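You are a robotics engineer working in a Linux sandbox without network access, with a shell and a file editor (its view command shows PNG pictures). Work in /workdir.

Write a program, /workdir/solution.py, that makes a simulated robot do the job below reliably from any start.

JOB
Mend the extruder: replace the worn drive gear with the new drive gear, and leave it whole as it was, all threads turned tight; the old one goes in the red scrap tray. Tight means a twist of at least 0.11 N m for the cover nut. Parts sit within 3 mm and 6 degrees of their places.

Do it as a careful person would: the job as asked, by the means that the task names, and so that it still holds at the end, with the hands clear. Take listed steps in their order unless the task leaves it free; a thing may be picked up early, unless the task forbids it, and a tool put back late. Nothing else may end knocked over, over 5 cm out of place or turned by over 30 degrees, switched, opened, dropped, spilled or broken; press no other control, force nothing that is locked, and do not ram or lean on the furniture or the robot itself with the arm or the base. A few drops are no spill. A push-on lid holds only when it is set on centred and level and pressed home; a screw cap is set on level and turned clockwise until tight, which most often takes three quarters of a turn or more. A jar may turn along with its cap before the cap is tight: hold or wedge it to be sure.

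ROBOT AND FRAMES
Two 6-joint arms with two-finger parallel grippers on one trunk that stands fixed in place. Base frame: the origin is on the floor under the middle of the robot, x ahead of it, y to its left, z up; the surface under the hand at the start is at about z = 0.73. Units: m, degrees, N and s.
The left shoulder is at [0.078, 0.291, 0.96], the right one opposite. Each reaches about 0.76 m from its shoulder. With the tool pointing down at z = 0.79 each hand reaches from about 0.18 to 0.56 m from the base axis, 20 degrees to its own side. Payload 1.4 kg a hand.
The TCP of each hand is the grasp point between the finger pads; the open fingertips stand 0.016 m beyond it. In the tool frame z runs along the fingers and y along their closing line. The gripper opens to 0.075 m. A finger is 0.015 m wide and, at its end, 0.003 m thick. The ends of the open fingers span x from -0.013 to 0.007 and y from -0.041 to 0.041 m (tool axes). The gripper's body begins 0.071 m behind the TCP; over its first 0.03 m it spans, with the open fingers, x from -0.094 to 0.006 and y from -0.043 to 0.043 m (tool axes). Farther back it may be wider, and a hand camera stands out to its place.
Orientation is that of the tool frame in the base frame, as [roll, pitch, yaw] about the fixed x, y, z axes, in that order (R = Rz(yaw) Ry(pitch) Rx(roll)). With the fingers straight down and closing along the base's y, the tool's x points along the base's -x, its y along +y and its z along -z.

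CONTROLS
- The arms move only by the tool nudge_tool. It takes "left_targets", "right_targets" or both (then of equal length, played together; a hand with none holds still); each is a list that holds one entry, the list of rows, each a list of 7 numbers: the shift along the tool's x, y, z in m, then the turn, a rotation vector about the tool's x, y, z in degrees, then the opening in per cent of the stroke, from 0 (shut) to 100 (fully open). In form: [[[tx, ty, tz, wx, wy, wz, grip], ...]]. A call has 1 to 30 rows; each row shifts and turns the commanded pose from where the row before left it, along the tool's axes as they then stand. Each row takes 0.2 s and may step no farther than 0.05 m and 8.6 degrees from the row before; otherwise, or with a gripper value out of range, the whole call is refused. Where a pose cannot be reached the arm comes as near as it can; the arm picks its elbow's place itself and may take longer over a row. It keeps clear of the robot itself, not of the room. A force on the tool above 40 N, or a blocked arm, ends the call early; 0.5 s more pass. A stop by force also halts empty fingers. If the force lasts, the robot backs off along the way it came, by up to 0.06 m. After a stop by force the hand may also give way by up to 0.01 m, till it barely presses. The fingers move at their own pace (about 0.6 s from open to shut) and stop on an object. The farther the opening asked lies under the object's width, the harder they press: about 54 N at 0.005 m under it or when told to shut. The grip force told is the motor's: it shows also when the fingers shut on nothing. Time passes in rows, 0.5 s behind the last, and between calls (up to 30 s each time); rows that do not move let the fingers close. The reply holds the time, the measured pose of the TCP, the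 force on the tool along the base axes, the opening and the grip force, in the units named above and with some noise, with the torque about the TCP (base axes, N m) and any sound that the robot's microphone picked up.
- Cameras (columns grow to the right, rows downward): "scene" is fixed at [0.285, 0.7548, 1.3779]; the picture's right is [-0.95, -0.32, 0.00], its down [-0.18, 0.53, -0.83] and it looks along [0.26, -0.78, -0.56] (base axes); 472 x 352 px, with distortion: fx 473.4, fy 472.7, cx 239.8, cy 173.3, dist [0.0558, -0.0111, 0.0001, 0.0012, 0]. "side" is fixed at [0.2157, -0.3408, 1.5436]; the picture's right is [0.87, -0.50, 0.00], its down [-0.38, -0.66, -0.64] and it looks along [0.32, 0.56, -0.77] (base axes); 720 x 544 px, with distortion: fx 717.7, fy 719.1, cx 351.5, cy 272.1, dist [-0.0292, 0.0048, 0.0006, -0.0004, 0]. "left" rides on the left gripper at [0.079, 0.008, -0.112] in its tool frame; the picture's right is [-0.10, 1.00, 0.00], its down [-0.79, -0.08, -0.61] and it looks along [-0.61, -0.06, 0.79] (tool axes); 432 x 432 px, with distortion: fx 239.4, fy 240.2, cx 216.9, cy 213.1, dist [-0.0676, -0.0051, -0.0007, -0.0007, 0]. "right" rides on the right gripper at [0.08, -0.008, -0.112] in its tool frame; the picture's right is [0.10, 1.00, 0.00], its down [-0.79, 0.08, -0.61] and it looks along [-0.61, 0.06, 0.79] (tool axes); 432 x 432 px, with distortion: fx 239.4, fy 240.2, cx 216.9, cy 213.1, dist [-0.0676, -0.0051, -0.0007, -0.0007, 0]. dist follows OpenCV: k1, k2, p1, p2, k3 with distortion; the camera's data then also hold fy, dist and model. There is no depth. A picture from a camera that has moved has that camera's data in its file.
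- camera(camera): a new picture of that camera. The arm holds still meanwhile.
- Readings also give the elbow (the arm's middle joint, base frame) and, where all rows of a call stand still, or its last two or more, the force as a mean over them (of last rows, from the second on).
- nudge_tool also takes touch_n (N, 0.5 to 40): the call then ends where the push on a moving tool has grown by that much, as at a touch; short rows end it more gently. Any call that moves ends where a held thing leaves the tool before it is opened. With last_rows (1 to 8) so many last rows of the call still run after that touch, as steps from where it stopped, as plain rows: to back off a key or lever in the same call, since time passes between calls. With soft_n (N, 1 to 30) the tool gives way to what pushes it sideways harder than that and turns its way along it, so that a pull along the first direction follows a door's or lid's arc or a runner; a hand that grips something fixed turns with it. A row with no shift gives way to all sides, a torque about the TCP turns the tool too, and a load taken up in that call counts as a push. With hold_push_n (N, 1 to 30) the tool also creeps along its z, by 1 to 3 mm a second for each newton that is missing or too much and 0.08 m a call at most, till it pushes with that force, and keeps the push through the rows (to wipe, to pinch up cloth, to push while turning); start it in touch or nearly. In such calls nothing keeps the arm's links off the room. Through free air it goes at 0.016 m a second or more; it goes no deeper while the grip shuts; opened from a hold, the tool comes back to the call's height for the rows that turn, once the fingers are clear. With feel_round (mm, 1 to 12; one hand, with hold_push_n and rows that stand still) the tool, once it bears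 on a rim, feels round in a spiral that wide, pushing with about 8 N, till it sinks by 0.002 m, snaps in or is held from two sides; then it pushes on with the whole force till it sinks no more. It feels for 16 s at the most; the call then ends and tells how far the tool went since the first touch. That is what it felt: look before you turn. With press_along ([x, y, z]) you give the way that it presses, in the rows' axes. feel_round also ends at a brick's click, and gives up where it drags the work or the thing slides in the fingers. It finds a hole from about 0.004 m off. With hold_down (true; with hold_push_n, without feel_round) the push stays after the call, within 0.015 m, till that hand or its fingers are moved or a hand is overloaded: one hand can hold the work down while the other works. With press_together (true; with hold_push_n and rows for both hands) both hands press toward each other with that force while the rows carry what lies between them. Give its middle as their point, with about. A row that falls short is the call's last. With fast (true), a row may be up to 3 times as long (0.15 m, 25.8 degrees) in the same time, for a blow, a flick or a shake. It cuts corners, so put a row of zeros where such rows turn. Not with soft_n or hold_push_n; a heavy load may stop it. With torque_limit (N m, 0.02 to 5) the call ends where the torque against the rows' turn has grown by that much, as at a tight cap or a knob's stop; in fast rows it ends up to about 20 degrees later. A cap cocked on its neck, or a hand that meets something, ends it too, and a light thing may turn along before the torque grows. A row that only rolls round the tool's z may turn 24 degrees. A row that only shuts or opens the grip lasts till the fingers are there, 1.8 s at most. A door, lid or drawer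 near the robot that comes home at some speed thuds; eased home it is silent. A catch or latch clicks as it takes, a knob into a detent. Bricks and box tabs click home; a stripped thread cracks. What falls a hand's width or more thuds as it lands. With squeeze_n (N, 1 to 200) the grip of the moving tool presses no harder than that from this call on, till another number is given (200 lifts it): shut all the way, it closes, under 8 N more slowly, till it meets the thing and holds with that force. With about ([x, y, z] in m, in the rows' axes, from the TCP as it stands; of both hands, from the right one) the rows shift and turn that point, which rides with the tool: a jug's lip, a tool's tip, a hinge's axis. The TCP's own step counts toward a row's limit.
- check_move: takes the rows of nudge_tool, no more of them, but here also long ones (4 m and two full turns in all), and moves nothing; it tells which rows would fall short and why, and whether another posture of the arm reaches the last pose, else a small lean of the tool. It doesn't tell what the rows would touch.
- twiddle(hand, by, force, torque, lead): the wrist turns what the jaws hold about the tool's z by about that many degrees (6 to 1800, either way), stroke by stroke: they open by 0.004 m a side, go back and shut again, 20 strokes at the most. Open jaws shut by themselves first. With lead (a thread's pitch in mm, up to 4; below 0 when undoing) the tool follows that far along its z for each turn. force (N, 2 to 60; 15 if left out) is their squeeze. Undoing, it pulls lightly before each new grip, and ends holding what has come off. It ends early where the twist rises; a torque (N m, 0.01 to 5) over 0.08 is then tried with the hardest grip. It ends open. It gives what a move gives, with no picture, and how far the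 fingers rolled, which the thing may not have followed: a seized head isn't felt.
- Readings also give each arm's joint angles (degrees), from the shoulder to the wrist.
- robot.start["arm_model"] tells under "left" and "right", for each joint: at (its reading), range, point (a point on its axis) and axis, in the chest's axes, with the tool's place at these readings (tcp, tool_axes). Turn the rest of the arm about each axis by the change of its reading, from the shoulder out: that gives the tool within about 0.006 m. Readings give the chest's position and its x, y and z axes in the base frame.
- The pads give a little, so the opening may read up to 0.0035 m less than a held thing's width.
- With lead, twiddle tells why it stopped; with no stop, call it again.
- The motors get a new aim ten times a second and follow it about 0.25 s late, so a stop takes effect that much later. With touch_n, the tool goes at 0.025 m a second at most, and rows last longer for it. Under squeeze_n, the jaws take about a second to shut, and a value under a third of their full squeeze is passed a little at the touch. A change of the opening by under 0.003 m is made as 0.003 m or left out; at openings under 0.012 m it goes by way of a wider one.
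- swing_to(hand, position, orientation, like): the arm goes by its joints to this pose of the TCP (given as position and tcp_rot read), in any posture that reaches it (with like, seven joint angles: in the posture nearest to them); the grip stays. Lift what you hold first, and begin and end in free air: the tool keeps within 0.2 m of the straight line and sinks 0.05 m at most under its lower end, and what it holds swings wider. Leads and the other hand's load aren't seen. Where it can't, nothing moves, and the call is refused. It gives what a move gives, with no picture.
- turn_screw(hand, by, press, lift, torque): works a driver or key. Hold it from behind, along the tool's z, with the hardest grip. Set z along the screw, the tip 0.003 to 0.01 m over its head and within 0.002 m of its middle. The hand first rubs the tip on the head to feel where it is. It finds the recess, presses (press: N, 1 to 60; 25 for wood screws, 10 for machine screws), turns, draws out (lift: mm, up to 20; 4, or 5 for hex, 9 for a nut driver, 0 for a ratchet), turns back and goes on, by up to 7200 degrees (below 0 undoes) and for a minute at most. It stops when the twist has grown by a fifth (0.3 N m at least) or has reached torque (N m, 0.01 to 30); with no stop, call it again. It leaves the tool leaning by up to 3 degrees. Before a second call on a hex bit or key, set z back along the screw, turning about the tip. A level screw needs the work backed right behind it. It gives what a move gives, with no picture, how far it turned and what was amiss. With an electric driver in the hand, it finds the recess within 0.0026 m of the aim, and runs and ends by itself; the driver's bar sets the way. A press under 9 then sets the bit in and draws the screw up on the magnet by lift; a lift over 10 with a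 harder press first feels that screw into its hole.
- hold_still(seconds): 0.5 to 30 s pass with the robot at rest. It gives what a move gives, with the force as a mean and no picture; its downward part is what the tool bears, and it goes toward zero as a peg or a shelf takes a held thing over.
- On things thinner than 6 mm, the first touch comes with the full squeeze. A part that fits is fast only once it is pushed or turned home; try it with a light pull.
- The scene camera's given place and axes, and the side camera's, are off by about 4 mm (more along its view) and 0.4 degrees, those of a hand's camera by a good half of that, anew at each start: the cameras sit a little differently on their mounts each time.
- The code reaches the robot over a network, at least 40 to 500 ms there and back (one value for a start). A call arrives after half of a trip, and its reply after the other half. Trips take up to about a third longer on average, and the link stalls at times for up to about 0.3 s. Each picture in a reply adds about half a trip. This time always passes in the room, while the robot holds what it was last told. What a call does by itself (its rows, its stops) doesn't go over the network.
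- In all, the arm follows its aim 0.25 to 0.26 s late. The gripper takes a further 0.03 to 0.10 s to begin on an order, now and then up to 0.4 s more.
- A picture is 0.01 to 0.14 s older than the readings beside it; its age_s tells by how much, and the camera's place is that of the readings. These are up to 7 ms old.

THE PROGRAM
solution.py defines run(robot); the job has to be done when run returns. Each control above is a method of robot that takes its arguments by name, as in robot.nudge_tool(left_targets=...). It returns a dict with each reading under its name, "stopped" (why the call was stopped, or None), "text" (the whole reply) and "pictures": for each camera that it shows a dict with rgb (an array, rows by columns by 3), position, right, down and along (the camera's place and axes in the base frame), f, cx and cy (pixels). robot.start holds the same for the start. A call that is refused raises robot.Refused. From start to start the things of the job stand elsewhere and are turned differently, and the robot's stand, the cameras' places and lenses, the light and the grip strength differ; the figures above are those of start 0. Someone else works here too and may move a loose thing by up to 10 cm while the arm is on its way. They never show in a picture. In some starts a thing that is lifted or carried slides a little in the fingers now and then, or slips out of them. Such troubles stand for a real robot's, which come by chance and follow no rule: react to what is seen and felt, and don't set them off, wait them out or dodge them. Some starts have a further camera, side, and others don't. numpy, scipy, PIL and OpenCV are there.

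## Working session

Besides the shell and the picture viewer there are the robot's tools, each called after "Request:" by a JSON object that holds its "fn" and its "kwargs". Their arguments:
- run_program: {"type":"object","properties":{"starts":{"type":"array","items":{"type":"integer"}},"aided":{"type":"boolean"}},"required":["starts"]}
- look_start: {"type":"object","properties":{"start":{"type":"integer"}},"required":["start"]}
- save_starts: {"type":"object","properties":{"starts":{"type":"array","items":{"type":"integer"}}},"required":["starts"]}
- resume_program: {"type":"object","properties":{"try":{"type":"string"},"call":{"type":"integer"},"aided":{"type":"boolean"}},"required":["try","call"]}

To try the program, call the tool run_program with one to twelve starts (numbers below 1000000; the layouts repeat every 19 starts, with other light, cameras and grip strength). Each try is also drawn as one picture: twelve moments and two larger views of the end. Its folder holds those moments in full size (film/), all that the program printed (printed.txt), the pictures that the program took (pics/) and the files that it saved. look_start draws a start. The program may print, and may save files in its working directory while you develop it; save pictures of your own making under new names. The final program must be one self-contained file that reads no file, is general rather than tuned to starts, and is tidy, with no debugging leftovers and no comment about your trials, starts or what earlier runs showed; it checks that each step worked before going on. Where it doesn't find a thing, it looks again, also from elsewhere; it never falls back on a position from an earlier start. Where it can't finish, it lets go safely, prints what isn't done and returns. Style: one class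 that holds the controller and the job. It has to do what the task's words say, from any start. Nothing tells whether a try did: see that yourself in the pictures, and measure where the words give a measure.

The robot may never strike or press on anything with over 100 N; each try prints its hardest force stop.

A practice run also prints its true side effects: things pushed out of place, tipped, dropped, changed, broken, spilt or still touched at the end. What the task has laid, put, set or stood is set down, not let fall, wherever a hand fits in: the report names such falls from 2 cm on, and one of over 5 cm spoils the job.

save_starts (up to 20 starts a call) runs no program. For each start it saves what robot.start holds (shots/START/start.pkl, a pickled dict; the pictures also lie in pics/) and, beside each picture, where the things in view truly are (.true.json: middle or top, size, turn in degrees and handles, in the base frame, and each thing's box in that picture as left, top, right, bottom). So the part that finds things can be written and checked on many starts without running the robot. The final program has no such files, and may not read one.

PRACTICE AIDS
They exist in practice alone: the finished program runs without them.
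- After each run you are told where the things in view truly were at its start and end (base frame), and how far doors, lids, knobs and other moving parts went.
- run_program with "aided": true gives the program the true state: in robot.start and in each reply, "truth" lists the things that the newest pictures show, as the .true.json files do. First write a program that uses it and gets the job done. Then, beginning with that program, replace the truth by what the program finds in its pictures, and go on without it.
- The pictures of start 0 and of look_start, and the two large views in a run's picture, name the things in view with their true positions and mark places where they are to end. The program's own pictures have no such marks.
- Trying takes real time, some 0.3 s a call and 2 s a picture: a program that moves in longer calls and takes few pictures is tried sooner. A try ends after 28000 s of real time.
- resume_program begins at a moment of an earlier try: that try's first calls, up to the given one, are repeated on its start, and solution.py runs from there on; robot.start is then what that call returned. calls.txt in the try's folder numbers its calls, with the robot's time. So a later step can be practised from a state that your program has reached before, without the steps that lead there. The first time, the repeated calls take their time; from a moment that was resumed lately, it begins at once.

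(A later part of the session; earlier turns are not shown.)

```bash
cd /workdir && sed -n 480,930p mender.py
```

```text
        freedom is how far it is likely to lie from the expected pose: mm along its axes, then degrees about them.
        """
        expected = pose if expected is None else expected
        offset = inv(expected) @ pose
        state = np.r_[offset[:3, 3], unturn(offset[:3, :3])]
        stiffness = 1 / np.r_[freedom[:3], np.radians(freedom[3:])] ** 2
        for reach in reaches:
            points, ways = self.visible_edges(pose, shapes, things, step)
            if len(points) < 6:
                return pose, 0.0
            pixels, normals, inside = self.edges_in_picture(picture, pose, points, ways)
            found, weight = self.nearest_edges(picture, pixels, normals, reach)
            weight, scale = weight * inside, max(0.5, reach * 0.3)

            def misses(x):
                return ((self.project(picture, carry(bump(expected, x), points)) - found) * normals).sum(1)

            for _ in range(3):
                miss = misses(state)
                jacobian = np.array([misses(state + d) - miss for d in np.eye(6) * 1e-5]).T * 1e5
                robust = weight / (1 + (miss / scale) ** 2) ** 2 / scale ** 2
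                state = state - np.linalg.solve(jacobian.T @ (jacobian * robust[:, None]) + np.diag(stiffness),
                                                jacobian.T @ (robust * miss) + stiffness * state)
            pose = bump(expected, state)
        return pose, ((np.abs(misses(state)) < 0.8) & (weight > 0)).sum() / max(inside.sum(), 20)

    def fit_part(self, picture, pose, part, things, freedom, expected=None):
        """Like fit; a ribbed part is tried with its ribs turned in several ways."""
        expected = pose if expected is None else expected
        best = self.fit(picture, pose, part.shapes, things, freedom, expected, (3, 2, 2, 2), 1.0)
        if part.shapes[0][0] == 'ribbed':
            for phase in (7.5, 15, -7.5):
                other = self.fit(picture, pose @ spin(phase), part.shapes, things, freedom, expected, (3, 2, 2, 2), 1.0)
                best = max(best, other, key=lambda result: result[1])
        return best

    def find_mount(self, picture):
        """Where the camera truly sits on the hand, from the outline of the fingers."""
        width = self.last['left_width'] * 1e3
        lines = [(np.array(corners) + [0, width / 2, 0]) * [1, k, 1] for k in (-1, 1) for corners in FINGER_EDGES]
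        shapes = [('edge', a, b) for corners in lines for a, b in zip(corners, corners[1:])]
        starts = [self.slide_to_match(picture, up(z) @ inv(self.given_mount), shapes, [], 12) for z in (-4, 0, 4)]
        fits = [self.fit(picture, pose, shapes, [], (10, 10, 10, 0.12, 0.12, 0.12), None, (5, 3, 2, 2), 2) for pose in starts]
        return inv(max(fits, key=lambda result: result[1])[0])

    def own_shapes(self):
        """The hand, and what it holds, as things in its camera's way."""
        hulls = [ConvexHull(corners).equations for corners in self.finger_corners(self.last['left_width'] * 1e3)]
        load = [(inv(self.mount) @ self.holding.held, self.holding.shapes[:1])] if self.holding else []
        return [(inv(self.mount), [('hull', h[:, :3], h[:, 3]) for h in hulls] + [PALM])], load

    def snap(self, picture=None):
        """A picture of the hand camera, with its true pose (eye) and what of the hand and its load is in the way."""
        picture = picture or self.robot.camera(camera='left')['pictures']['left']
        picture['joints'] = self.ik(self.camera_pose(picture) @ inv(self.given_mount))
        picture['eye'] = self.tool(picture['joints']) @ self.mount
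        if self.holding:
            self.follow_load(picture, self.holding)
        picture['hand'], picture['load'] = self.own_shapes()
        return picture

    def snap_fixed(self, name, picture=None):
        picture = picture or self.robot.camera(camera=name)['pictures'][name]
        picture.update(eye=self.camera_pose(picture), hand=[], load=[])
        return picture

    def shows(self, picture, points):
        """Which points of the room a picture shows."""
        seen, things = carry(inv(picture['eye']), points), picture['hand'] + picture['load']
        things += [] if self.extruder is None else [(inv(picture['eye']) @ self.extruder, [BULK])]
        pixels = self.project(picture, seen)
        inside = (seen[:, 2] > 20) & (pixels > 3).all(1) & (pixels < np.array(picture['rgb'].shape[1::-1]) - 4).all(1)
        return inside & ~self.hidden(things, seen, 3)

    def overviews(self, point, radius):
        """Pictures of the table round a point: from the hand, each of what is yet unseen, then from the fixed cameras."""
        if not self.holding and self.opening < 75:
            self.travel(self.raised(self.tool()), 75, False)
        grid = np.array([(x, y, 0) for x in np.linspace(-2, 2, 17) for y in np.linspace(-2, 2, 17)])
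        ground, wanted = (*point[:2], TABLE_IN_BASE + 20) + grid * radius, 1 / (1 + np.linalg.norm(grid, axis=1) ** 6)
        centre = shift(*point[:2], TABLE_IN_BASE + 170) @ spin(self.heading(point[:2] - self.arm.points[0, :2]))
        picture, views = dict(self.robot.start['pictures']['left']), []
        picture['hand'], picture['load'] = self.own_shapes()
        for ahead, aside, yaw, lean in product((-240, -160, -80, 0, 60), (-140, -70, 0, 70, 140), (-50, 0, 50), (0, 15, 30)):
            pose = centre @ shift(ahead, aside, 0) @ hand(yaw, lean)
            if pose[0, 3] > 200 and self.reaches(pose, 30):
                picture['eye'] = pose @ self.mount
                rays = picture['eye'][:3, 3] - ground
                views.append((pose, self.shows(picture, ground) * rays[:, 2] / np.linalg.norm(rays, axis=1) ** 1.5))
        for _ in range(min(4, len(views))):
            pose, shown = views.pop(np.argmax([shown @ wanted for _, shown in views]))
            wanted = np.where(shown > 0, 0.1, 1) * wanted
            self.travel(pose, None if self.holding else 75, False)
            yield self.snap()
        for name in self.fixed_cameras:
            yield self.snap_fixed(name)

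    def follow_load(self, picture, part):
        """Refines where the part sits in the fingers. Along the view one picture tells little, so that is averaged."""
        old, fingers = inv(self.mount) @ part.held, self.own_shapes()[0]
        play = (2, 2, 1) if part is self.cover else (0.1, 0.1, 20)
        new, part.quality = self.fit_part(picture, old, part, fingers, (3, 3, 3, *play))
        if part.quality < 0.62:
            moved = self.slide_to_match(picture, old, part.shapes, fingers, 16)
            moved, quality = self.fit_part(picture, moved, part, fingers, (6, 6, 6, 6, 6, play[2]), old)
            if quality > part.quality + 0.1:
                new, part.quality = moved, quality
        if part.quality < 0.4:
            return
        before, after = carry(old, part.shapes[0][1]), carry(new, part.shapes[0][1])
        ray = before / np.linalg.norm(before)
        along = ray * (ray @ (after - before))
        part.trust = 1 if np.linalg.norm(after - before - along) > 0.8 else part.trust + 1
        part.held = self.mount @ frame(place=-along * (1 - 1 / part.trust)) @ new

    def rescale(self, part, farther):
        """Learns how large the held part looks, given that it is so much farther from the camera than it seemed."""
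        middle = part.shapes[0][1]
        ray = carry(part.held, middle) - self.mount[:3, 3]
        share = np.clip(farther, -4, 4) / np.linalg.norm(ray)
        part.shapes = [(kind, at + (at - middle) * share, half * (1 + share)) for kind, at, half in part.shapes]
        part.held = frame(place=ray * share) @ part.held

    # ------------------------------------------------------------------ finding things

    @staticmethod
    def colour_mask(picture, colour):
        if colour not in picture:
            image = cv2.GaussianBlur(picture['rgb'].astype(np.float32) / 255, (0, 0), 0.6)
            hue, saturation, value = cv2.split(cv2.cvtColor(image, cv2.COLOR_RGB2HSV))
            low, high, least, most = COLOURS[colour]
            picture[colour] = ((hue - low) % 360 < high - low) & (saturation >= least) & (saturation <= most) & (value > 0.12)
        return picture[colour]

    def blobs(self, picture, colour, height):
        """Patches of a colour, laid on a level plane: their middle, their area as seen face on, and their pixels."""
        count, labels, stats, middles = cv2.connectedComponentsWithStats(self.colour_mask(picture, colour).astype(np.uint8))
        for k in range(1, count):
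            if stats[k, 4] >= 4:
                middle = self.on_plane(picture, middles[k], height)[0]
                depth = carry(inv(picture['eye']), middle)
                area = stats[k, 4] * (depth[2] / picture['f']) ** 2 * depth[2] / np.linalg.norm(depth)
                yield middle, area, np.argwhere(labels == k)[:, ::-1]

    def in_reach(self, point):
        return np.hypot(*(point[:2] - self.arm.points[0, :2])) < 720 and 150 < point[0] < 650 and point[1] < 550

    def spot_extruder(self, picture):
        """Guesses of the extruder's pose, best first: a blue wheel in the middle of an orange bar."""
        height = TABLE_IN_BASE - TABLE_Z
        orange = self.colour_mask(picture, 'orange').astype(np.float32)
        grid = np.array([(x, y, 5) for x in range(-40, 41, 4) for y in range(-60, 61, 4)], float)
        bar, beside = (np.abs(grid[:, :2]) < (22, 45)).all(1), (np.abs(grid[:, :2]) > (26, 50)).any(1)
        guesses = []
        for middle, area, _ in self.blobs(picture, 'blue', height + 19):
            if 350 < area < 1500 and self.in_reach(middle):
                poses = [shift(*middle[:2], height) @ spin(yaw) for yaw in range(-90, 90, 3)]
                pixels = self.project(picture, np.array([carry(inv(picture['eye']) @ pose, grid) for pose in poses])).astype(np.float32)
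                seen = cv2.remap(orange, pixels[..., 0], pixels[..., 1], cv2.INTER_LINEAR)
                scores = seen[:, bar].mean(1) - seen[:, beside].mean(1)
                guesses.append((scores.max(), poses[scores.argmax()]))
        return [pose for score, pose in sorted(guesses, key=lambda guess: -guess[0]) if score > 0.1]

    def seated(self, pose, parts):
        """Those of the parts that sit on the extruder, as things in the way."""
        return [(pose @ part.seat @ up(part.rise), part.shapes[:1]) for part in parts if part.place == 'seat']

    def measure_extruder(self, picture, reach, freedom):
        """The extruder's pose in the camera's frame and the fit's quality. The cover has play, so the body counts."""
        expected = inv(picture['eye']) @ self.extruder
        things, body, covered = picture['hand'] + picture['load'], BODY + self.path_shapes, self.cover.place == 'seat'
        gears = [drum(0, 0, -17, -1, 7.4) for part in (self.gear, self.worn) if part.place == 'seat']
        shapes, on_top = (COVER + BODY[:1], [*self.nuts, self.wheel]) if covered else (body + gears, [])
        starts = expected, self.slide_to_match(picture, expected, shapes, things + self.seated(expected, on_top), reach)
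        fits = (self.fit(picture, pose, shapes, things + self.seated(pose, on_top), freedom, expected) for pose in starts)
        pose, quality = max(fits, key=lambda result: result[1])
        if covered and self.path_shapes:
            things += self.seated(pose, self.parts)
            pose = self.fit(picture, pose, body, things, (0.8, 0.8, 0.03, 0.03, 0.03, 0.8), None, (3, 2.5, 2, 2), 1)[0]
        return pose, quality

    def sight(self, tilt):
        """Takes a picture, and corrects the tool's pose by where it shows the extruder, if it does: returns both."""
        self.rest = self.rest * [1, 1, 1, 0, 0, 1]
        for reach, freedom in ((12, (2, 2, 1.5, tilt, tilt, 1)), (30, (10, 10, 10, 2, 2, 4))):
            picture = self.snap()
            pose, quality = self.measure_extruder(picture, reach, freedom)
            if quality > 0.4:
                picture['eye'] = self.extruder @ inv(pose)
                self.rest = np.zeros(6)
                self.rest = gap(picture['eye'] @ inv(self.mount), self.tool(picture['joints']))
                break
        return picture, quality > 0.4

    def look(self):
        """Corrects the tool's pose in free air."""
        if not self.sight(0.2)[1]:
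            self.find_extruder()
            raise LookupError('the extruder was out of sight')

    def find_extruder(self):
        """Looks for the extruder again, from farther off."""
        for picture in self.overviews(self.extruder[:3, 3] - (70, 0, 0), 90):
            pose, quality = self.measure_extruder(picture, 100, (20, 20, 5, 1, 1, 8))
            if quality > 0.45:
                place = level(picture['eye'] @ pose)
                if np.hypot(*gap(place, self.extruder)[:2]) > 10:
                    self.extruder = up(self.extruder[2, 3] - place[2, 3]) @ place
                return
        raise RuntimeError('the extruder is not to be found')

    def align(self, target, tolerance):
        """Goes to target(), and looks and corrects till the tool is there."""
        for _ in range(3):
            self.settle(target())
            self.look()
            error = gap(self.tool(), target())
            if np.hypot(*error[:2]) < tolerance and abs(error[2]) < 2.5:
                return

    def over_extruder(self, point, margin=0):
        return (np.abs(carry(inv(self.extruder), point)[:2]) < np.array([24, 45]) + margin).all()

    def over_tray(self, point):
        return self.tray is not None and (np.abs(carry(inv(self.tray.pose), point)[:2]) < self.tray.half).all()

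    def floor_at(self, point):
        """The height of the board, or of the table beside it."""
        on_board = (np.abs(carry(inv(self.extruder), point) - BOARD[1]) < BOARD[2])[:2].all()
        return self.extruder[2, 3] + (BOARD_Z if on_board else TABLE_Z)

    def under(self, point):
        """Where a part would come to rest below a point."""
        if self.over_extruder(point):
            return np.r_[point[:2], self.extruder[2, 3] + (8 if self.cover.place == 'seat' else -17)]
        return np.r_[point[:2], self.floor_at(point) + 4 * self.over_tray(point)]

    def standing(self, but=None):
        """All that is known to stand on the table: pairs of a pose and shapes."""
        things = [(self.extruder, BODY + self.path_shapes + [MOTOR])] + self.seated(self.extruder, self.parts)
        things += [(self.tray.pose, self.tray.walls)] if self.tray else []
        return things + [(part.pose, part.shapes[:1]) for part in self.parts if part.place == 'loose' and part is not but]

    def spot_tray(self, picture):
        """The tray as the picture shows it, or None."""
        floor = self.extruder[2, 3] + BOARD_Z
        patches = sorted((patch for patch in self.blobs(picture, 'red', floor + 11) if patch[1] > 200 and self.in_reach(patch[0])),
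                         key=lambda patch: -patch[1])
        if not patches:
            return None
        pixels = np.vstack([pixels for middle, _, pixels in patches if np.linalg.norm(middle - patches[0][0]) < 90])
        hull = cv2.convexHull(pixels.astype(np.float32))
        rim, foot = (self.on_plane(picture, hull, floor + z)[:, :2].astype(np.float32) for z in (22, 0))
        area, outline = cv2.intersectConvexConvex(cv2.convexHull(rim), cv2.convexHull(foot))
        if not 4500 < area < 11000:
            return None
        middle, (length, width), yaw = cv2.minAreaRect(outline)
        walls = [wall for k in (-1, 1) for wall in (box((k * (length / 2 - 3), 0, 11), (6, width, 22)),
                                                   box((0, k * (width / 2 - 3), 11), (length, 6, 22)))]
        tray = SimpleNamespace(pose=shift(*middle, floor) @ spin(yaw), half=np.array([length, width]) / 2, walls=walls)
        rim = np.array([(*(tray.half + 5) * side, 22) for side in product(np.linspace(-1, 1, 5), repeat=2)])
        tray.whole = bool(picture['hand']) and self.shows(picture, carry(tray.pose, rim)).all()
        return tray

    def find_tray(self, pictures=()):
        """Updates the tray's place, from a view of the whole of it if one can be had. Returns the picture."""
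        for _ in range(3):
            views = self.overviews(self.tray.pose[:3, 3], 90) if self.tray else chain(pictures, self.overviews(self.extruder[:3, 3], 250))
            tray, picture = next(((tray, picture) for picture in views for tray in [self.spot_tray(picture)] if tray), (None, None))
            if tray is None:
                raise RuntimeError('the scrap tray is not to be found')
            self.tray = tray
            if tray.whole:
                break
        return picture

    def sees_scrap(self, picture):
        """Whether something dark, as large as a gear, lies amid the tray's red."""
        grid = np.array([(x, y, 14) for x in np.arange(-60, 61, 1.5) for y in np.arange(-60, 61, 1.5)])
        points = carry(inv(picture['eye']) @ self.tray.pose, grid)
        pixels = self.project(picture, points).astype(np.float32)
        dark = (~self.colour_mask(picture, 'red') & (picture['rgb'].max(2) < 150)).astype(np.float32)
        seen = cv2.remap(dark, pixels[None, :, 0], pixels[None, :, 1], cv2.INTER_NEAREST)[0] > 0
        inside = (np.abs(grid[:, :2]) < self.tray.half - 7).all(1) & ~self.hidden(picture['hand'], points, 2)
        return (seen & inside).sum() * 1.5 ** 2 > 70

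    def spot_coloured(self, picture, part):
        """Points where patches of the part's colour lie about, the likeliest first."""
        size, places = np.prod(2 * part.shapes[0][2][1:]) * (1.5 if part is not self.cover else 4), []
        for middle, area, pixels in self.blobs(picture, part.colour, self.extruder[2, 3] + BOARD_Z + 5):
            if 0.15 * size < area < 2.5 * size and self.in_reach(middle):
                top = self.on_plane(picture, pixels.mean(0), self.under(self.extruder[:3, 3])[2] + 7)[0]
                behind = self.hidden([(inv(picture['eye']) @ self.extruder, [BULK])], carry(inv(picture['eye']), middle)[None], 4)[0]
                place = top if self.over_extruder(top) else self.on_plane(picture, pixels.mean(0), self.floor_at(middle) + 7)[0]
                places.append((abs(np.log(area / size)) + 2 * behind, self.under(place)))
        return [point for _, point in sorted(places, key=lambda place: place[0])]

    def spot_steel(self, picture, part):
        """The same for a part that has no colour of its own: its outline is tried all over the table."""
        others = [pose[:3, 3] for pose, shapes in self.standing(part) if len(shapes) == 1]
        matches, places = [], []
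        for point in (self.under(np.array([x, y, 0.0])) for x in range(165, 650, 30) for y in range(-285, 550, 30)):
            seen = carry(inv(picture['eye']), point)
            if self.in_reach(point) and seen[2] < picture['f'] * 1.8 and (np.abs(seen[:2]) < 0.85 * seen[2]).all():
                matches.append(self.match(picture, part, shift(*point), int(18 * picture['f'] / seen[2]), 1))
        for pose, quality in sorted(matches, key=lambda match: -match[1]):
            if quality > 0.45 and all(np.hypot(*(pose[:3, 3] - other)[:2]) > 16 for other in others + places):
                places.append(self.under(pose[:3, 3]))
        return places

    def match(self, picture, part, guess, reach, lift):
        """Fits a thing that lies free, up to reach pixels from a guess; lift is how well its height is known."""
        eye, middle = picture['eye'], part.shapes[0][1]
        near = [(inv(eye) @ pose, shapes) for pose, shapes in self.standing(part) if np.hypot(*(pose - guess)[:2, 3]) < 160]
        things = picture['hand'] + picture['load'] + near
        pose = self.slide_to_match(picture, inv(eye) @ guess, part.shapes, things, reach)
        place = self.on_plane(picture, self.project(picture, carry(pose, middle)), carry(guess, middle)[2])[0]
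        guess = frame(place=place - carry(guess, middle)) @ guess
        axes, tilt = np.abs(guess[:3, :3].T), 4 if part is self.cover else 0.3
        freedom = np.r_[axes @ (10, 10, lift), (axes @ (tilt, tilt, 20))[:2], 20]
        pose, quality = self.fit_part(picture, inv(eye) @ guess, part, things, freedom)
        points, ways = self.visible_edges(pose, part.shapes, [], 2)
        shown = self.edges_in_picture(picture, pose, points, ways)[2] & ~self.hidden(things, carry(pose, points))
        quality *= min(1, shown.mean() / 0.6) * self.colour_match(picture, part, pose, things)
        pose = eye @ pose
        return (pose if part.shapes[0][0] == 'box' else pose @ spin(-yaw_of(inv(guess) @ pose))), quality

    def face_pixels(self, picture, part, pose, share, things=()):
        """Pixels on a ring on that end of a part which faces the camera, and whether this is its top."""
        middle, half = part.shapes[0][1:]
        top = inv(pose)[2, 3] > middle[2]
        angles = np.arange(24) * np.pi / 12
        ring = carry(pose, middle + half * np.c_[share * np.cos(angles), share * np.sin(angles), np.full(24, 1 if top else -1)])
        pixels = self.project(picture, ring[~self.hidden(things, ring)]).round().astype(int)
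        pixels = pixels[((pixels >= 0) & (pixels < picture['rgb'].shape[1::-1])).all(1)]
        return (pixels[:, 1], pixels[:, 0]), top

    def colour_match(self, picture, part, pose, things):
        """How well a part's end shows its colour, from 0 to 1. Steel on its side mirrors the ground, and tells nothing."""
        if 'steel' in part.colour and abs((picture['eye'] @ pose)[2, 2]) < 0.5:
            return 0.88
        seen = self.colour_mask(picture, part.colour)[self.face_pixels(picture, part, pose, 0.6, things)[0]]
        return min(1, 2 * seen.sum() / max(len(seen), 6))

    def measure_loose(self, picture, part, guesses, reach, lift):
        """Updates the pose of a part that lies free, from the best of the guesses. False where none fits."""
        pose, part.quality = max((self.match(picture, part, guess, reach, lift) for guess in guesses), key=lambda match: match[1])
        if part.quality > 0.55:
            part.pose = pose
        return part.quality > 0.55

    def inspect(self, part, point):
        """Looks closely for a part near a point, and at how it lies. False where it isn't there."""
        views = (self.plan_grasp(point + (0, 0, part.hold + height), part.width + 18, part, room=8) for height in (28, 60, 100))
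        view = next((view for view in views if view is not None), None)
        if view is None:
            return False
        self.travel(view, part.width + 18, False)
        picture, (_, middle, half) = self.snap(), part.shapes[0]
        if part is self.cover:
            stances = [spin(yaw) for yaw in range(0, 180, 10)]
        else:
            stances = [np.eye(4)] + [up(half[0]) @ spin(yaw) @ spin(90, 1) @ up(-middle[2]) for yaw in range(0, 180, 15)]
        guesses = [shift(*point) @ stance for stance in stances]
        seat = self.extruder @ part.seat
        if self.over_extruder(point, 10):
            guesses += [seat @ up(rise) for rise in np.linspace(0, part.entry, 4)]
            guesses += [seat @ up(part.entry) @ spin(tilt, axis) for tilt in (-12, 12) for axis in (0, 1)]
        if not self.measure_loose(picture, part, guesses, 26, 3):
            return False
        if part is self.wheel or part in self.nuts:
            (centre, top), (ring, _) = (self.face_pixels(picture, part, inv(picture['eye']) @ part.pose, share) for share in (0.08, 0.55))
            if top == (picture['rgb'][centre].mean() < 0.6 * picture['rgb'][ring].mean()):
                part.pose = part.pose @ up(2 * middle[2]) @ spin(180, 1)
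        off = inv(seat) @ part.pose
        highest = part.entry + 2 if part is self.wheel or part in self.nuts else 4
        on_pin = np.hypot(*off[:2, 3]) < 3.5 and -4 < off[2, 3] < highest and tilt_of(off) < 8
        part.place, part.grounded = 'seat' if on_pin else 'loose', False
        if part is self.wheel:
            part.rise = np.clip(off[2, 3], 0, part.entry)
        elif part in self.nuts and not on_pin:
            part.rise = THREAD_LENGTH
        return True

    def find(self, part):
        """Looks for a lost part where it was last, and then all round."""
        last = None if part.pose is None else self.under(carry(part.pose, part.shapes[0][1]))
        if last is not None and self.inspect(part, last):
            return
        if part is self.worn and self.sees_scrap(self.find_tray()):
            part.place = 'tray'
            return
        tried = []
        for picture in self.overviews(*((self.extruder[:3, 3] - (80, 0, 0), 220) if last is None else (last, 130))):
            points = (self.spot_steel if 'steel' in part.colour else self.spot_coloured)(picture, part)
            for point in [p for p in points if sum(np.linalg.norm(p - old) < 12 for old in tried) < 2][:3]:
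                tried.append(point)
                if self.inspect(part, point):
                    return
        raise RuntimeError(f'the {part.name} is not to be found')

    # ------------------------------------------------------------------ planning

    def clearance(self, pose, width, but=None):
        """How near the hand and its line of sight come to the things on the table, 15 mm at most."""
        faces = [corners[[k, k + 2, k + 4, k + 6]] for corners in self.finger_corners(width) for k in (0, 1)]
        fingers = np.vstack([np.linspace(np.linspace(a, b, 5), np.linspace(c, d, 5), 7).reshape(-1, 3) for a, b, c, d in faces])
        cube = np.array([(x, y, z) for x in np.linspace(-1, 1, 5) for y in np.linspace(-1, 1, 5) for z in (-1, 0, 0.76)])
        housings = carry(pose, np.vstack([middle + cube * half for _, middle, half in (PALM, CAMERA)]))
        points = np.vstack([carry(pose, fingers), carry(pose, np.linspace(self.mount[:3, 3], np.zeros(3), 12)), housings])
        least = min(15, housings[:, 2].min() - self.floor_at(pose[:3, 3]))
        for place, shapes in self.standing(but):
            local = carry(inv(place), points)
            least = min(least, *((np.abs(local - middle) - half).max(1).min() for _, middle, half in shapes))
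        return least

    def plan_grasp(self, point, width, but=None, yaws=None, leans=(20, 26, 32, 38), room=1):
        """The tool's pose at a grasp point: in reach, clear of the rest, and leaning as little as may be. Or None."""
        natural = self.heading(point[:2] - self.arm.points[0, :2])
        yaws = natural + np.arange(-90, 91, 15) if yaws is None else yaws
        options = []
        for lean in leans:
            for yaw in yaws:
                pose = shift(*point) @ hand(yaw, lean)
                clear = self.clearance(pose, width, but)
                if clear > room:
                    options.append((abs(lean - leans[0]) + abs((yaw - natural + 180) % 360 - 180) / 15 - 1.5 * clear, pose))
        options.sort(key=lambda option: option[0])
        return next((pose for spare in (30, 16) for _, pose in options
                     if self.reaches(pose, spare) and self.reaches(up(60) @ pose, 10)), None)

    def stroke_range(self, nut):
        """The widest span of the hand's yaw that the arm reaches at a nut."""
        point = up(nut.hold + 20) @ frame(place=(self.extruder @ nut.seat)[:3, 3])
        low = high = 5 * round(self.heading(point[:2, 3] - self.arm.points[0, :2]) / 5)
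        while high - low < 165:
            wider = low - 5 * self.reaches(point @ hand(low - 5), 30), high + 5 * self.reaches(point @ hand(high + 5), 30)
            if wider == (low, high):
                break
            low, high = wider
        if high - low < 60:
            raise RuntimeError(f'the {nut.name} is out of reach')
        return int(low), int(high)

    def seat_yaw(self, part):
        """The hand's yaw for work at a part's seat, in the extruder's frame."""
        if part in self.nuts:
            return np.mean(self.stroke_range(part)) - yaw_of(self.extruder)
        for yaw in part.yaws:
            if all(self.reaches(self.extruder @ part.seat @ up(part.hold + z) @ hand(yaw), 14) for z in (0, 50)):
                return yaw
```

```bash
cd /workdir && sed -n 930,1383p mender.py
```

```text
                return yaw
        raise RuntimeError(f'the seat of the {part.name} is out of reach')

    def choose_spot(self, picture, part, leans=(20,)):
        """Picks a clear, even spot to set a part down on. The steel nuts show best on a coloured ground."""
        image = cv2.medianBlur(picture['rgb'], 7).astype(np.float32)
        disc = np.array([(x, y, 0) for x in np.arange(-1, 1.01, 0.125) for y in np.arange(-1, 1.01, 0.125) if x * x + y * y <= 1])
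        radius = {other.name: np.hypot(*other.shapes[0][2][:2]) + (6 if other is self.cover else 14) for other in self.parts}
        taken = [(self.extruder[:3, 3], 62), (self.tray.pose[:3, 3], 64)]
        for other in self.parts:
            if other is not part and (other.pose is not None or other.spot is not None):
                taken.append((other.spot if other.pose is None else other.pose[:3, 3], radius[other.name]))
        radius, options = radius[part.name], []
        for x in range(-220, 41, 15):
            for y in range(-120, 261, 15):
                point = self.under(self.extruder[:3, 3] + (x, y, 0))
                room = min(np.hypot(*(point - other)[:2]) - size - radius for other, size in taken)
                edges = np.array([(1, 0, 0), (-1, 0, 0), (0, 1, 0), (0, -1, 0)]) * (radius + 10)
                if room < 0 or any(self.floor_at(point + edge) != point[2] for edge in edges):
                    continue
                pixels = self.project(picture, carry(inv(picture['eye']), point + disc * radius)).astype(np.float32)
                seen = self.shows(picture, point + disc * radius)
                if seen.mean() > 0.9:
                    colours = cv2.remap(image, pixels[None, :, 0], pixels[None, :, 1], cv2.INTER_LINEAR)[0][seen]
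                    usual = np.median(colours, 0)
                    uneven = np.abs(colours - usual).max() / usual.max()
                    grey = max(0, 0.3 - np.ptp(usual) / usual.max()) * (part in self.nuts)
                    options.append((np.hypot(x, y) + 600 * max(0, uneven - 0.25) + 500 * grey - min(room, 15), point))
        for _, point in sorted(options, key=lambda option: option[0]):
            if self.plan_grasp(point + (0, 0, part.hold), part.width + 16, part, leans=leans, room=8) is not None:
                part.spot = point
                return
        raise RuntimeError(f'no free place for the {part.name}')

    def view_of_table(self):
        return next(self.overviews(self.extruder[:3, 3] + (-110, 70, 0), 130))

    # ------------------------------------------------------------------ handling loose parts

    def close_on(self, part, pose):
        """Shuts the fingers on a part that stands at pose."""
        opening = self.opening
        self.send([part.width - 7])
        if not self.grips(part):
            self.send([opening])
            self.lose(part, pose)
        part.held = inv(self.tool()) @ pose
        part.held[1, 3] = 0

    def let_go(self, place, opening=14):
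        """Opens the fingers where they are, and rises clear."""
        part, self.holding, pose = self.holding, None, self.tool()
        part.place, part.pose, part.grounded = place, level(pose @ part.held), True
        self.send([self.order(pose), part.width + opening] + [self.order(up(z) @ pose) for z in (4, 9, 15, 22, 30)])

    def set_down(self, pose):
        """Lowers the held part from over the tool's pose till the ground bears it, and the tool follows no more."""
        self.glide(up(-1) @ pose, 3)
        for depth in (5, 9, 13, 17, 21):
            before = self.tool()[2, 3]
            self.glide(up(-depth) @ pose, 4)
            if before - self.tool()[2, 3] < 2 and self.tool()[2, 3] - pose[2, 3] + depth > 2.5:
                return
        raise LookupError(f'no ground under the {self.holding.name}')

    def park(self, part):
        """Sets the held part down on its spot."""
        if part.spot is None or self.plan_grasp(part.spot + (0, 0, part.hold), part.width + 16, leans=(20,)) is None:
            self.choose_spot(self.view_of_table(), part)
        grasp = self.plan_grasp(part.spot + (0, 0, part.hold), part.width + 16, leans=(20,))
        for travelled in (False, True):
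            pose = shift(*part.spot) @ spin(yaw_of(grasp) - yaw_of(inv(part.held))) @ inv(part.held)
            if not travelled:
                self.travel(up(12) @ pose)
                self.snap()
        self.set_down(pose)
        self.let_go('loose')

    def pick_up(self, part, point, yaws, leans):
        """Grasps a loose part at a point, following it in the pictures on the way down."""
        plans = (self.plan_grasp(point, part.width + extra, part, yaws, leans, room) for extra, room in ((18, 1), (8, -6)))
        grasp = next((plan for plan in plans if plan is not None), None)
        if grasp is None:
            raise RuntimeError(f'the {part.name} is out of reach')
        if part is self.cover:
            grasp = part.pose @ inv(level(part.pose)) @ grasp
        opening = part.width + (18 if self.clearance(grasp, part.width + 18, part) > 1 else 8)
        approach, lift = inv(part.pose) @ grasp, 0.1 if part.grounded else 3
        self.travel(up(28) @ grasp, opening)
        for attempt in range(5):
            if not self.measure_loose(self.snap(), part, [part.pose], 8 if attempt else 24, lift):
                self.lose(part, part.pose)
            error = gap(self.tool(), part.pose @ approach)
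            if np.hypot(*error[:2]) < 1.8 and abs(error[2]) < 1.5:
                break
            self.settle(part.pose @ approach)
        self.close_on(part, part.pose)
        if self.measure_loose(self.snap(), part, [part.pose], 6, lift):
            part.held = inv(self.tool()) @ part.pose
        part.place, part.trust, self.holding = 'hand', 1, part

    def tip_over(self, part):
        """Gives a round part a quarter turn: picks it up leaning far back, and sets it down leaning forward."""
        forward, (_, middle, half) = (-35, -30, -25), part.shapes[0]

        def lowest(pose):
            return carry(pose, middle)[2] - half[0] * np.hypot(*pose[:2, 2]) - half[2] * abs(pose[2, 2])

        self.choose_spot(self.view_of_table(), part, forward)
        point = np.r_[carry(part.pose, middle)[:2], lowest(part.pose) + 18]
        yaws = None if tilt_of(part.pose) > 135 else self.heading(part.pose[:2, 2]) + np.array([180, 0])
        if yaws is not None and part not in (self.gear, self.worn) and self.plan_grasp(point, part.width + 18, part, yaws[:1], (40, 35)) is not None:
            yaws = yaws[:1]
        self.pick_up(part, point, yaws, (40, 35, 30))
        pose = self.plan_grasp(part.spot + (0, 0, part.hold), part.width + 16, leans=forward)
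        pose = up(part.spot[2] - lowest(pose @ part.held)) @ pose
        self.travel(up(12) @ pose)
        self.set_down(pose)
        self.let_go('lost')
        self.find(part)

    def fetch(self, part):
        """Picks a loose part up, the right way up."""
        for _ in range(5):
            if tilt_of(part.pose) < 35:
                yaws = yaw_of(part.pose) + np.array([-90, 90]) if part is self.cover else None
                return self.pick_up(part, part.pose[:3, 3] + (0, 0, part.hold), yaws, (20, 26, 32, 38))
            self.tip_over(part)
        raise RuntimeError(f'the {part.name} does not stay upright')

    # ------------------------------------------------------------------ handling at the extruder

    def on_pin(self, part):
        return self.extruder @ part.seat @ up(part.rise)

    def at_seat(self, part, rise, yaw):
        """The tool's pose that holds the part so high over its seat; a round part is turned to give the hand that yaw."""
        tool = inv(part.held)
        extra = yaw - yaw_of(tool)
        return self.extruder @ part.seat @ up(rise) @ spin(180 * round(extra / 180) if part is self.cover else extra) @ tool

    def reach_seat(self, part):
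        """Brings the open fingers round a part that sits on the extruder."""
        grasp = self.on_pin(part) @ up(part.hold) @ hand(self.seat_yaw(part))
        self.travel(up(24) @ grasp, part.width + 13)
        self.look()
        self.align(lambda: grasp, 1.5)

    def take_hold(self, part):
        """Shuts the fingers on a part that sits on the extruder, and learns how it lies in them."""
        self.close_on(part, self.on_pin(part))
        rest, picture = self.rest, self.sight(0.3)[0]
        known = inv(self.tool()) @ self.on_pin(part)
        self.rest, part.held, part.trust = rest, known, 0
        part.place, self.holding = 'hand', part
        self.follow_load(picture, part)
        if not part.sized:
            ray = carry(inv(self.mount) @ known, part.shapes[0][1])
            seen = carry(inv(self.mount) @ part.held, part.shapes[0][1])
            self.rescale(part, 0.7 * (np.linalg.norm(ray) - np.linalg.norm(seen)))
            part.sized = True

    def rise_of(self, part):
        """Looks where the held part is, from its seat. The extruder may give way to it, so that corrects no aim."""
        rest = self.rest
        self.sight(1)
        place, self.rest = (inv(self.extruder @ part.seat) @ self.tool() @ part.held)[:3, 3], rest
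        return place

    def pull(self, part, height):
        """Draws the held part up lightly. Where it holds fast, and the extruder comes along, it goes back: False."""
        start, before = self.tool(), self.rise_of(part)[2]
        self.glide(up(height) @ start)
        if self.rise_of(part)[2] - before > 0.4 * height:
            return True
        self.glide(start)
        return False

    def stroke(self, nut, start, end, squeeze=5.5, **options):
        """Goes back to one yaw with open fingers and turns a nut to the other. Ends with the fingers shut on it."""
        axis = frame(place=self.on_pin(nut)[:3, 3]) @ up(nut.hold)

        def arc(a, b):
            return [self.order(axis @ hand(yaw)) for yaw in np.linspace(a, b, int(np.ceil(abs(b - a) / 22)) + 1)[1:]]

        self.holding, nut.place, now = None, 'seat', yaw_of(self.tool())
        back = [nut.width + 10] + arc(now, start) if abs(now - start) > 10 else []
        if back and options:  # a limit counts from the load at the start of its call
            self.send(back)
            back = []
        done = self.send(back + [nut.width - squeeze] + arc(start, end), **options)
        if not self.grips(nut):
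            self.lose(nut, self.on_pin(nut))
        nut.rise = np.clip(nut.rise + (yaw_of(self.tool()) - start) / THREAD_TURN * THREAD_LENGTH, 0, THREAD_LENGTH)
        return done

    def unscrew(self, nut):
        low, high = self.stroke_range(nut)
        for attempt in range(6):
            for _ in range(3 if attempt else 0):
                self.stroke(nut, low, high, 12)
            while nut.rise < THREAD_LENGTH:
                self.stroke(nut, low, high, 5.5 if nut.rise else 12)
            self.stroke(nut, low, (low + high) / 2)
            self.take_hold(nut)
            if self.pull(nut, 9):
                return
        raise RuntimeError(f'the {nut.name} does not come off')

    def lift_off(self, part):
        """Takes a part off its pin and holds it clear of the extruder."""
        self.reach_seat(part)
        if part in self.nuts:
            self.unscrew(part)
        else:
            self.take_hold(part)
        if part is self.wheel and not any(self.pull(part, height) for height in (16, 20, 24)):
            raise RuntimeError('the feed wheel does not come off')
        if part not in self.nuts:
            self.glide(self.at_seat(part, part.entry + 7, self.seat_yaw(part)), 2.5)

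    def offer(self, part, yaw, attempt):
        """Lowers the held part on its pin; from the second attempt on it also feels round for it."""
        depth = THREAD_LENGTH if part in self.nuts else part.entry - 6

        def hover():
            return self.at_seat(part, part.entry + 6, yaw)

        if attempt == 0 or np.linalg.norm(gap(hover(), self.tool())[:3]) > 15:
            self.travel(up(16) @ hover())
            self.look()
        self.align(hover, 1.2)
        if attempt:
            touch = self.at_seat(part, part.entry - 2, yaw)
            self.glide(touch, 2)
            angles = np.arange(30) * 0.8 + attempt
            radii = np.sin(np.linspace(0, np.pi, 30)) * min(2 + 0.75 * attempt, 5.5)
            self.send([self.order(shift(r * np.cos(a), r * np.sin(a), 0) @ touch, 0.6, 0.7 * (-1) ** k)
                       for k, (a, r) in enumerate(zip(angles, radii))])
        self.glide(self.at_seat(part, depth, yaw), 1.5, 1.0)

    def learn_from_miss(self, part, place):
        """The held part has stood on top of its pin: that tells its height, and so its distance from the camera."""
        ray = carry(self.tool() @ part.held, part.shapes[0][1]) - (self.tool() @ self.mount)[:3, 3]
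        self.rescale(part, 0.6 * np.clip(part.entry - place[2], -2, 2) * np.linalg.norm(ray) / ray[2])

    def slide_home(self, part, yaw):
        """Takes a gear or the cover down its pin. False where it doesn't get to its seat."""
        self.glide(self.at_seat(part, 0, yaw), 2, 1.5)
        if self.rise_of(part)[2] > 3:
            self.glide(self.at_seat(part, part.entry + 6, yaw), 3)
            return False
        return True

    def press_home(self, part):
        """Pushes the wheel straight down its shaft. False where it isn't fast afterwards."""
        for pushes in (np.r_[np.linspace(2, 28, 14), 28, 28], np.linspace(28, 0, 6)):
            pose = self.tool()
            self.send([self.order(pose, push) for push in pushes])
        self.glide(self.tool())
        return self.rise_of(part)[2] < 2.5 and not self.pull(part, 5)

    def catch_thread(self, nut):
        """Turns the held nut a little way on. False where a light pull then takes it off."""
        low, start = self.stroke_range(nut)[0], self.tool()
        axis, angle = frame(place=(start @ nut.held)[:3, 3]), min(yaw_of(start) - low, 70)
        self.send([self.order(axis @ spin(-yaw) @ inv(axis) @ start, 1.5, 0.3 * (-1) ** k) for k, yaw in enumerate(np.linspace(0, angle, 11))])
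        if self.pull(nut, 7):
            return False
        nut.rise = THREAD_LENGTH * (1 - angle / THREAD_TURN)
        return True

    def tighten(self, nut, low):
        """Turns on in small steps with the hardest grip. True once the twist reads tight twice running."""
        axis = frame(place=(self.extruder @ nut.seat)[:3, 3])
        self.send([0])
        pose, readings = self.tool(), []
        for yaw in np.arange(6, yaw_of(pose) - low, 6):
            self.send([self.order(axis @ spin(-yaw) @ inv(axis) @ pose)] * 3)
            readings.append(self.last['left_moment'][2])
            if len(readings) > 1 and min(readings[-2:]) > TIGHT - 0.04 and readings[-1] > TIGHT:
                return True
        return False

    def screw_down(self, nut):
        """Turns a nut that has caught its thread till it is tight."""
        low, high = self.stroke_range(nut)
        for _ in range(int(1.6 * THREAD_TURN / (high - low)) + 3):
            near_end = {'squeeze': 12, 'torque_limit': 0.18} if nut.rise < 0.3 * THREAD_LENGTH else {}
            if not self.stroke(nut, high, low, **near_end) and self.tighten(nut, low):
                nut.held, self.holding = inv(self.tool()) @ self.on_pin(nut), nut
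                return
        raise RuntimeError(f'the {nut.name} does not get tight')

    # ------------------------------------------------------------------ the job

    def calibrate(self, guess):
        """Learns the extruder's pose and the arm's offsets from several views. False where the guess was wrong."""
        self.extruder, views = guess, []
        natural = self.heading(guess[:2, 3] - self.arm.points[0, :2])

        def misses(x):
            extruder = frame(place=x[6:9]) @ guess @ spin(np.degrees(x[9]))
            errors = [gap(self.fk(joints + x[:6]) @ shift(*x[10:]), extruder @ tool) / np.repeat([0.7, 0.014], 3) for joints, tool in views]
            return np.r_[np.ravel(errors), x / np.r_[[0.04] * 6, 20, 20, 4, 0.1, 3, 3, 3]]

        for back, height, yaw, lean in ((30, 110, 0, 10), (0, 65, 0, 20), (15, 60, 75, 20), (15, 60, -75, 20), (60, 60, -20, 26)):
            self.travel(frame(place=self.extruder[:3, 3]) @ spin(natural) @ shift(-back, 0, height) @ hand(yaw, lean), 75)
            picture = self.snap()
            if not views:
                self.extruder = guess = (self.spot_extruder(picture) or [guess])[0]
            pose, quality = self.measure_extruder(picture, 24, (15, 15, 15, 3, 3, 5))
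            if quality > 0.5:
                views.append((picture['joints'], inv(pose) @ inv(self.mount)))
                x = least_squares(misses, np.zeros(13), x_scale=[0.01] * 6 + [1, 1, 1, 0.01, 1, 1, 1]).x
                self.offsets, self.fingers = x[:6], shift(*x[10:])
                self.extruder = frame(place=x[6:9]) @ guess @ spin(np.degrees(x[9]))
            elif not views and not back:
                return False
        return len(views) > 2

    def survey(self, _):
        """Finds the extruder and the tray, and picks spots for the parts."""
        self.park_right_arm()
        first = [self.snap_fixed(name, self.robot.start['pictures'][name]) for name in self.fixed_cameras]
        pictures = chain(first, self.overviews(self.read()[:3, 3] + (180, 0, 0), 200))
        if not any(self.calibrate(guess) for picture in pictures for guess in self.spot_extruder(picture)[:1]):
            raise RuntimeError('the extruder is not to be found')
        self.find_tray(first)
        view = self.view_of_table()
        self.gear.pose = next((shift(*point) for picture in (view, *first) for point in self.spot_coloured(picture, self.gear)
                               if not self.over_extruder(point, 15)), None)
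        for part in (self.cover, *self.nuts, self.wheel):
            self.choose_spot(view, part)

    def take(self, part):
        """Gets a part into the fingers, wherever it is."""
        if part.place == 'seat':
            self.lift_off(part)
        elif part.place != 'hand':
            self.fetch(part)

    def take_off(self, part):
        if part.place != 'loose' or self.over_extruder(part.pose[:3, 3], 10):
            self.take(part)
            self.park(part)

    def learn_filament_path(self):
        """Sees on which side of the shaft the filament runs, now that the cover is off."""
        self.travel(self.extruder @ up(50) @ hand(self.seat_yaw(self.worn) / 2), 75, False)
        picture, fits = self.snap(), []
        for half_turn in (np.eye(4), spin(180)):
            self.path_shapes = [(kind, carry(half_turn, middle), half) for kind, middle, half in FILAMENT_PATH]
            fits.append((self.measure_extruder(picture, 14, (3, 3, 3, 1, 1, 2))[1], self.path_shapes))
        self.path_shapes = max(fits, key=lambda fit: fit[0])[1]

    def plan_drop(self, part):
        """The tool's pose for setting the held part down in the tray, on the tray's near side."""
        slack = np.maximum(self.tray.half - 33, 0)
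        near = np.clip(carry(inv(self.tray.pose), self.arm.points[0])[:2], -slack, slack)
        point = carry(self.tray.pose, (*near, 4 + part.hold))
        pose = self.plan_grasp(point, part.width + 8, leans=(20, 25, 30, 35, 40, 45), room=0)
        if pose is None:
            raise RuntimeError('the tray is out of reach')
        return up(point[2] - part.hold - (pose @ part.held)[2, 3]) @ pose

    def scrap(self, part):
        if not self.path_shapes:
            self.learn_filament_path()
        if part.place == 'tray' or part.place == 'loose' and self.over_tray(part.pose[:3, 3]):
            part.place = 'tray'
            return
        self.take(part)
        for _ in range(3):
            self.find_tray()
            pose = self.plan_drop(part)
            self.travel(up(30) @ pose)
            tray = self.spot_tray(self.snap())
            if tray and np.linalg.norm(gap(tray.pose, self.tray.pose)[:3]) < 20:
                break
        self.settle(up(10) @ pose)
        self.set_down(pose)
        self.let_go('tray', 8)
        if not self.sees_scrap(self.find_tray()):
            self.lose(part, part.pose)

    def drive_home(self, part, yaw):
        """Makes the held part fast, once it is lowered on its pin. False where it is not on."""
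        place = self.rise_of(part)
        if part in self.nuts:
            if part.rise < THREAD_LENGTH or self.catch_thread(part):
                self.screw_down(part)
                return True
        elif place[2] < part.entry - 2.5:
            return self.press_home(part) if part is self.wheel else self.slide_home(part, yaw)
        self.learn_from_miss(part, place)
        return False

    def put_on(self, part):
        """Sets a part on its pin and makes it fast there."""
        yaw, on_pin = self.seat_yaw(part) + 25 * (part in self.nuts), part.place == 'seat'
        if on_pin and part in (self.gear, self.cover):
            return
        if on_pin:
            self.reach_seat(part)
            self.take_hold(part)
        elif part.place != 'hand':
            self.fetch(part)
        for attempt in range(12):
            if attempt or not on_pin:
                self.offer(part, yaw, attempt)
            if self.drive_home(part, yaw):
                part.rise = 0
                return self.let_go('seat', 10)
        raise RuntimeError(f'the {part.name} does not go on its pin')

    def do(self, step, part):
        """Does a step, and takes it up again from where things lie when its part gets away."""
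        for _ in range(8):
            try:
                if part and part.place == 'lost':
                    self.find(part)
                return getattr(self, step)(part)
            except LookupError as trouble:
                print(f'Trying again: {trouble}.')
        raise RuntimeError('too many attempts')

    def withdraw(self):
        """Sets down or lets go what is held, and takes the hand clear."""
        if self.holding and self.over_extruder(self.tool()[:3, 3]) and self.rise_of(self.holding)[2] < self.holding.entry - 2:
            self.let_go('seat', 10)
        elif self.holding:
            self.park(self.holding)
        self.send([self.opening + 10])
        self.travel(frame(self.tool()[:3, :3], (*self.tool()[:2, 3], TABLE_IN_BASE + 200)), None, False)

    def run(self):
        troubles = RuntimeError, LookupError, self.robot.Refused
        try:
            while self.steps:
                self.do(*self.steps[0])
                self.steps.pop(0)
            print('The extruder is mended.')
        except troubles as trouble:
            left = (step.replace('_', ' ') + (f' the {part.name}' if part else '') for step, part in self.steps)
            print(f'Stopped: {trouble}. Not done:', ', '.join(left))
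        try:
            self.withdraw()
        except troubles as trouble:
            print(f'The hand is not clear: {trouble}.')


def run(robot):
    ExtruderRepair(robot).run()
```

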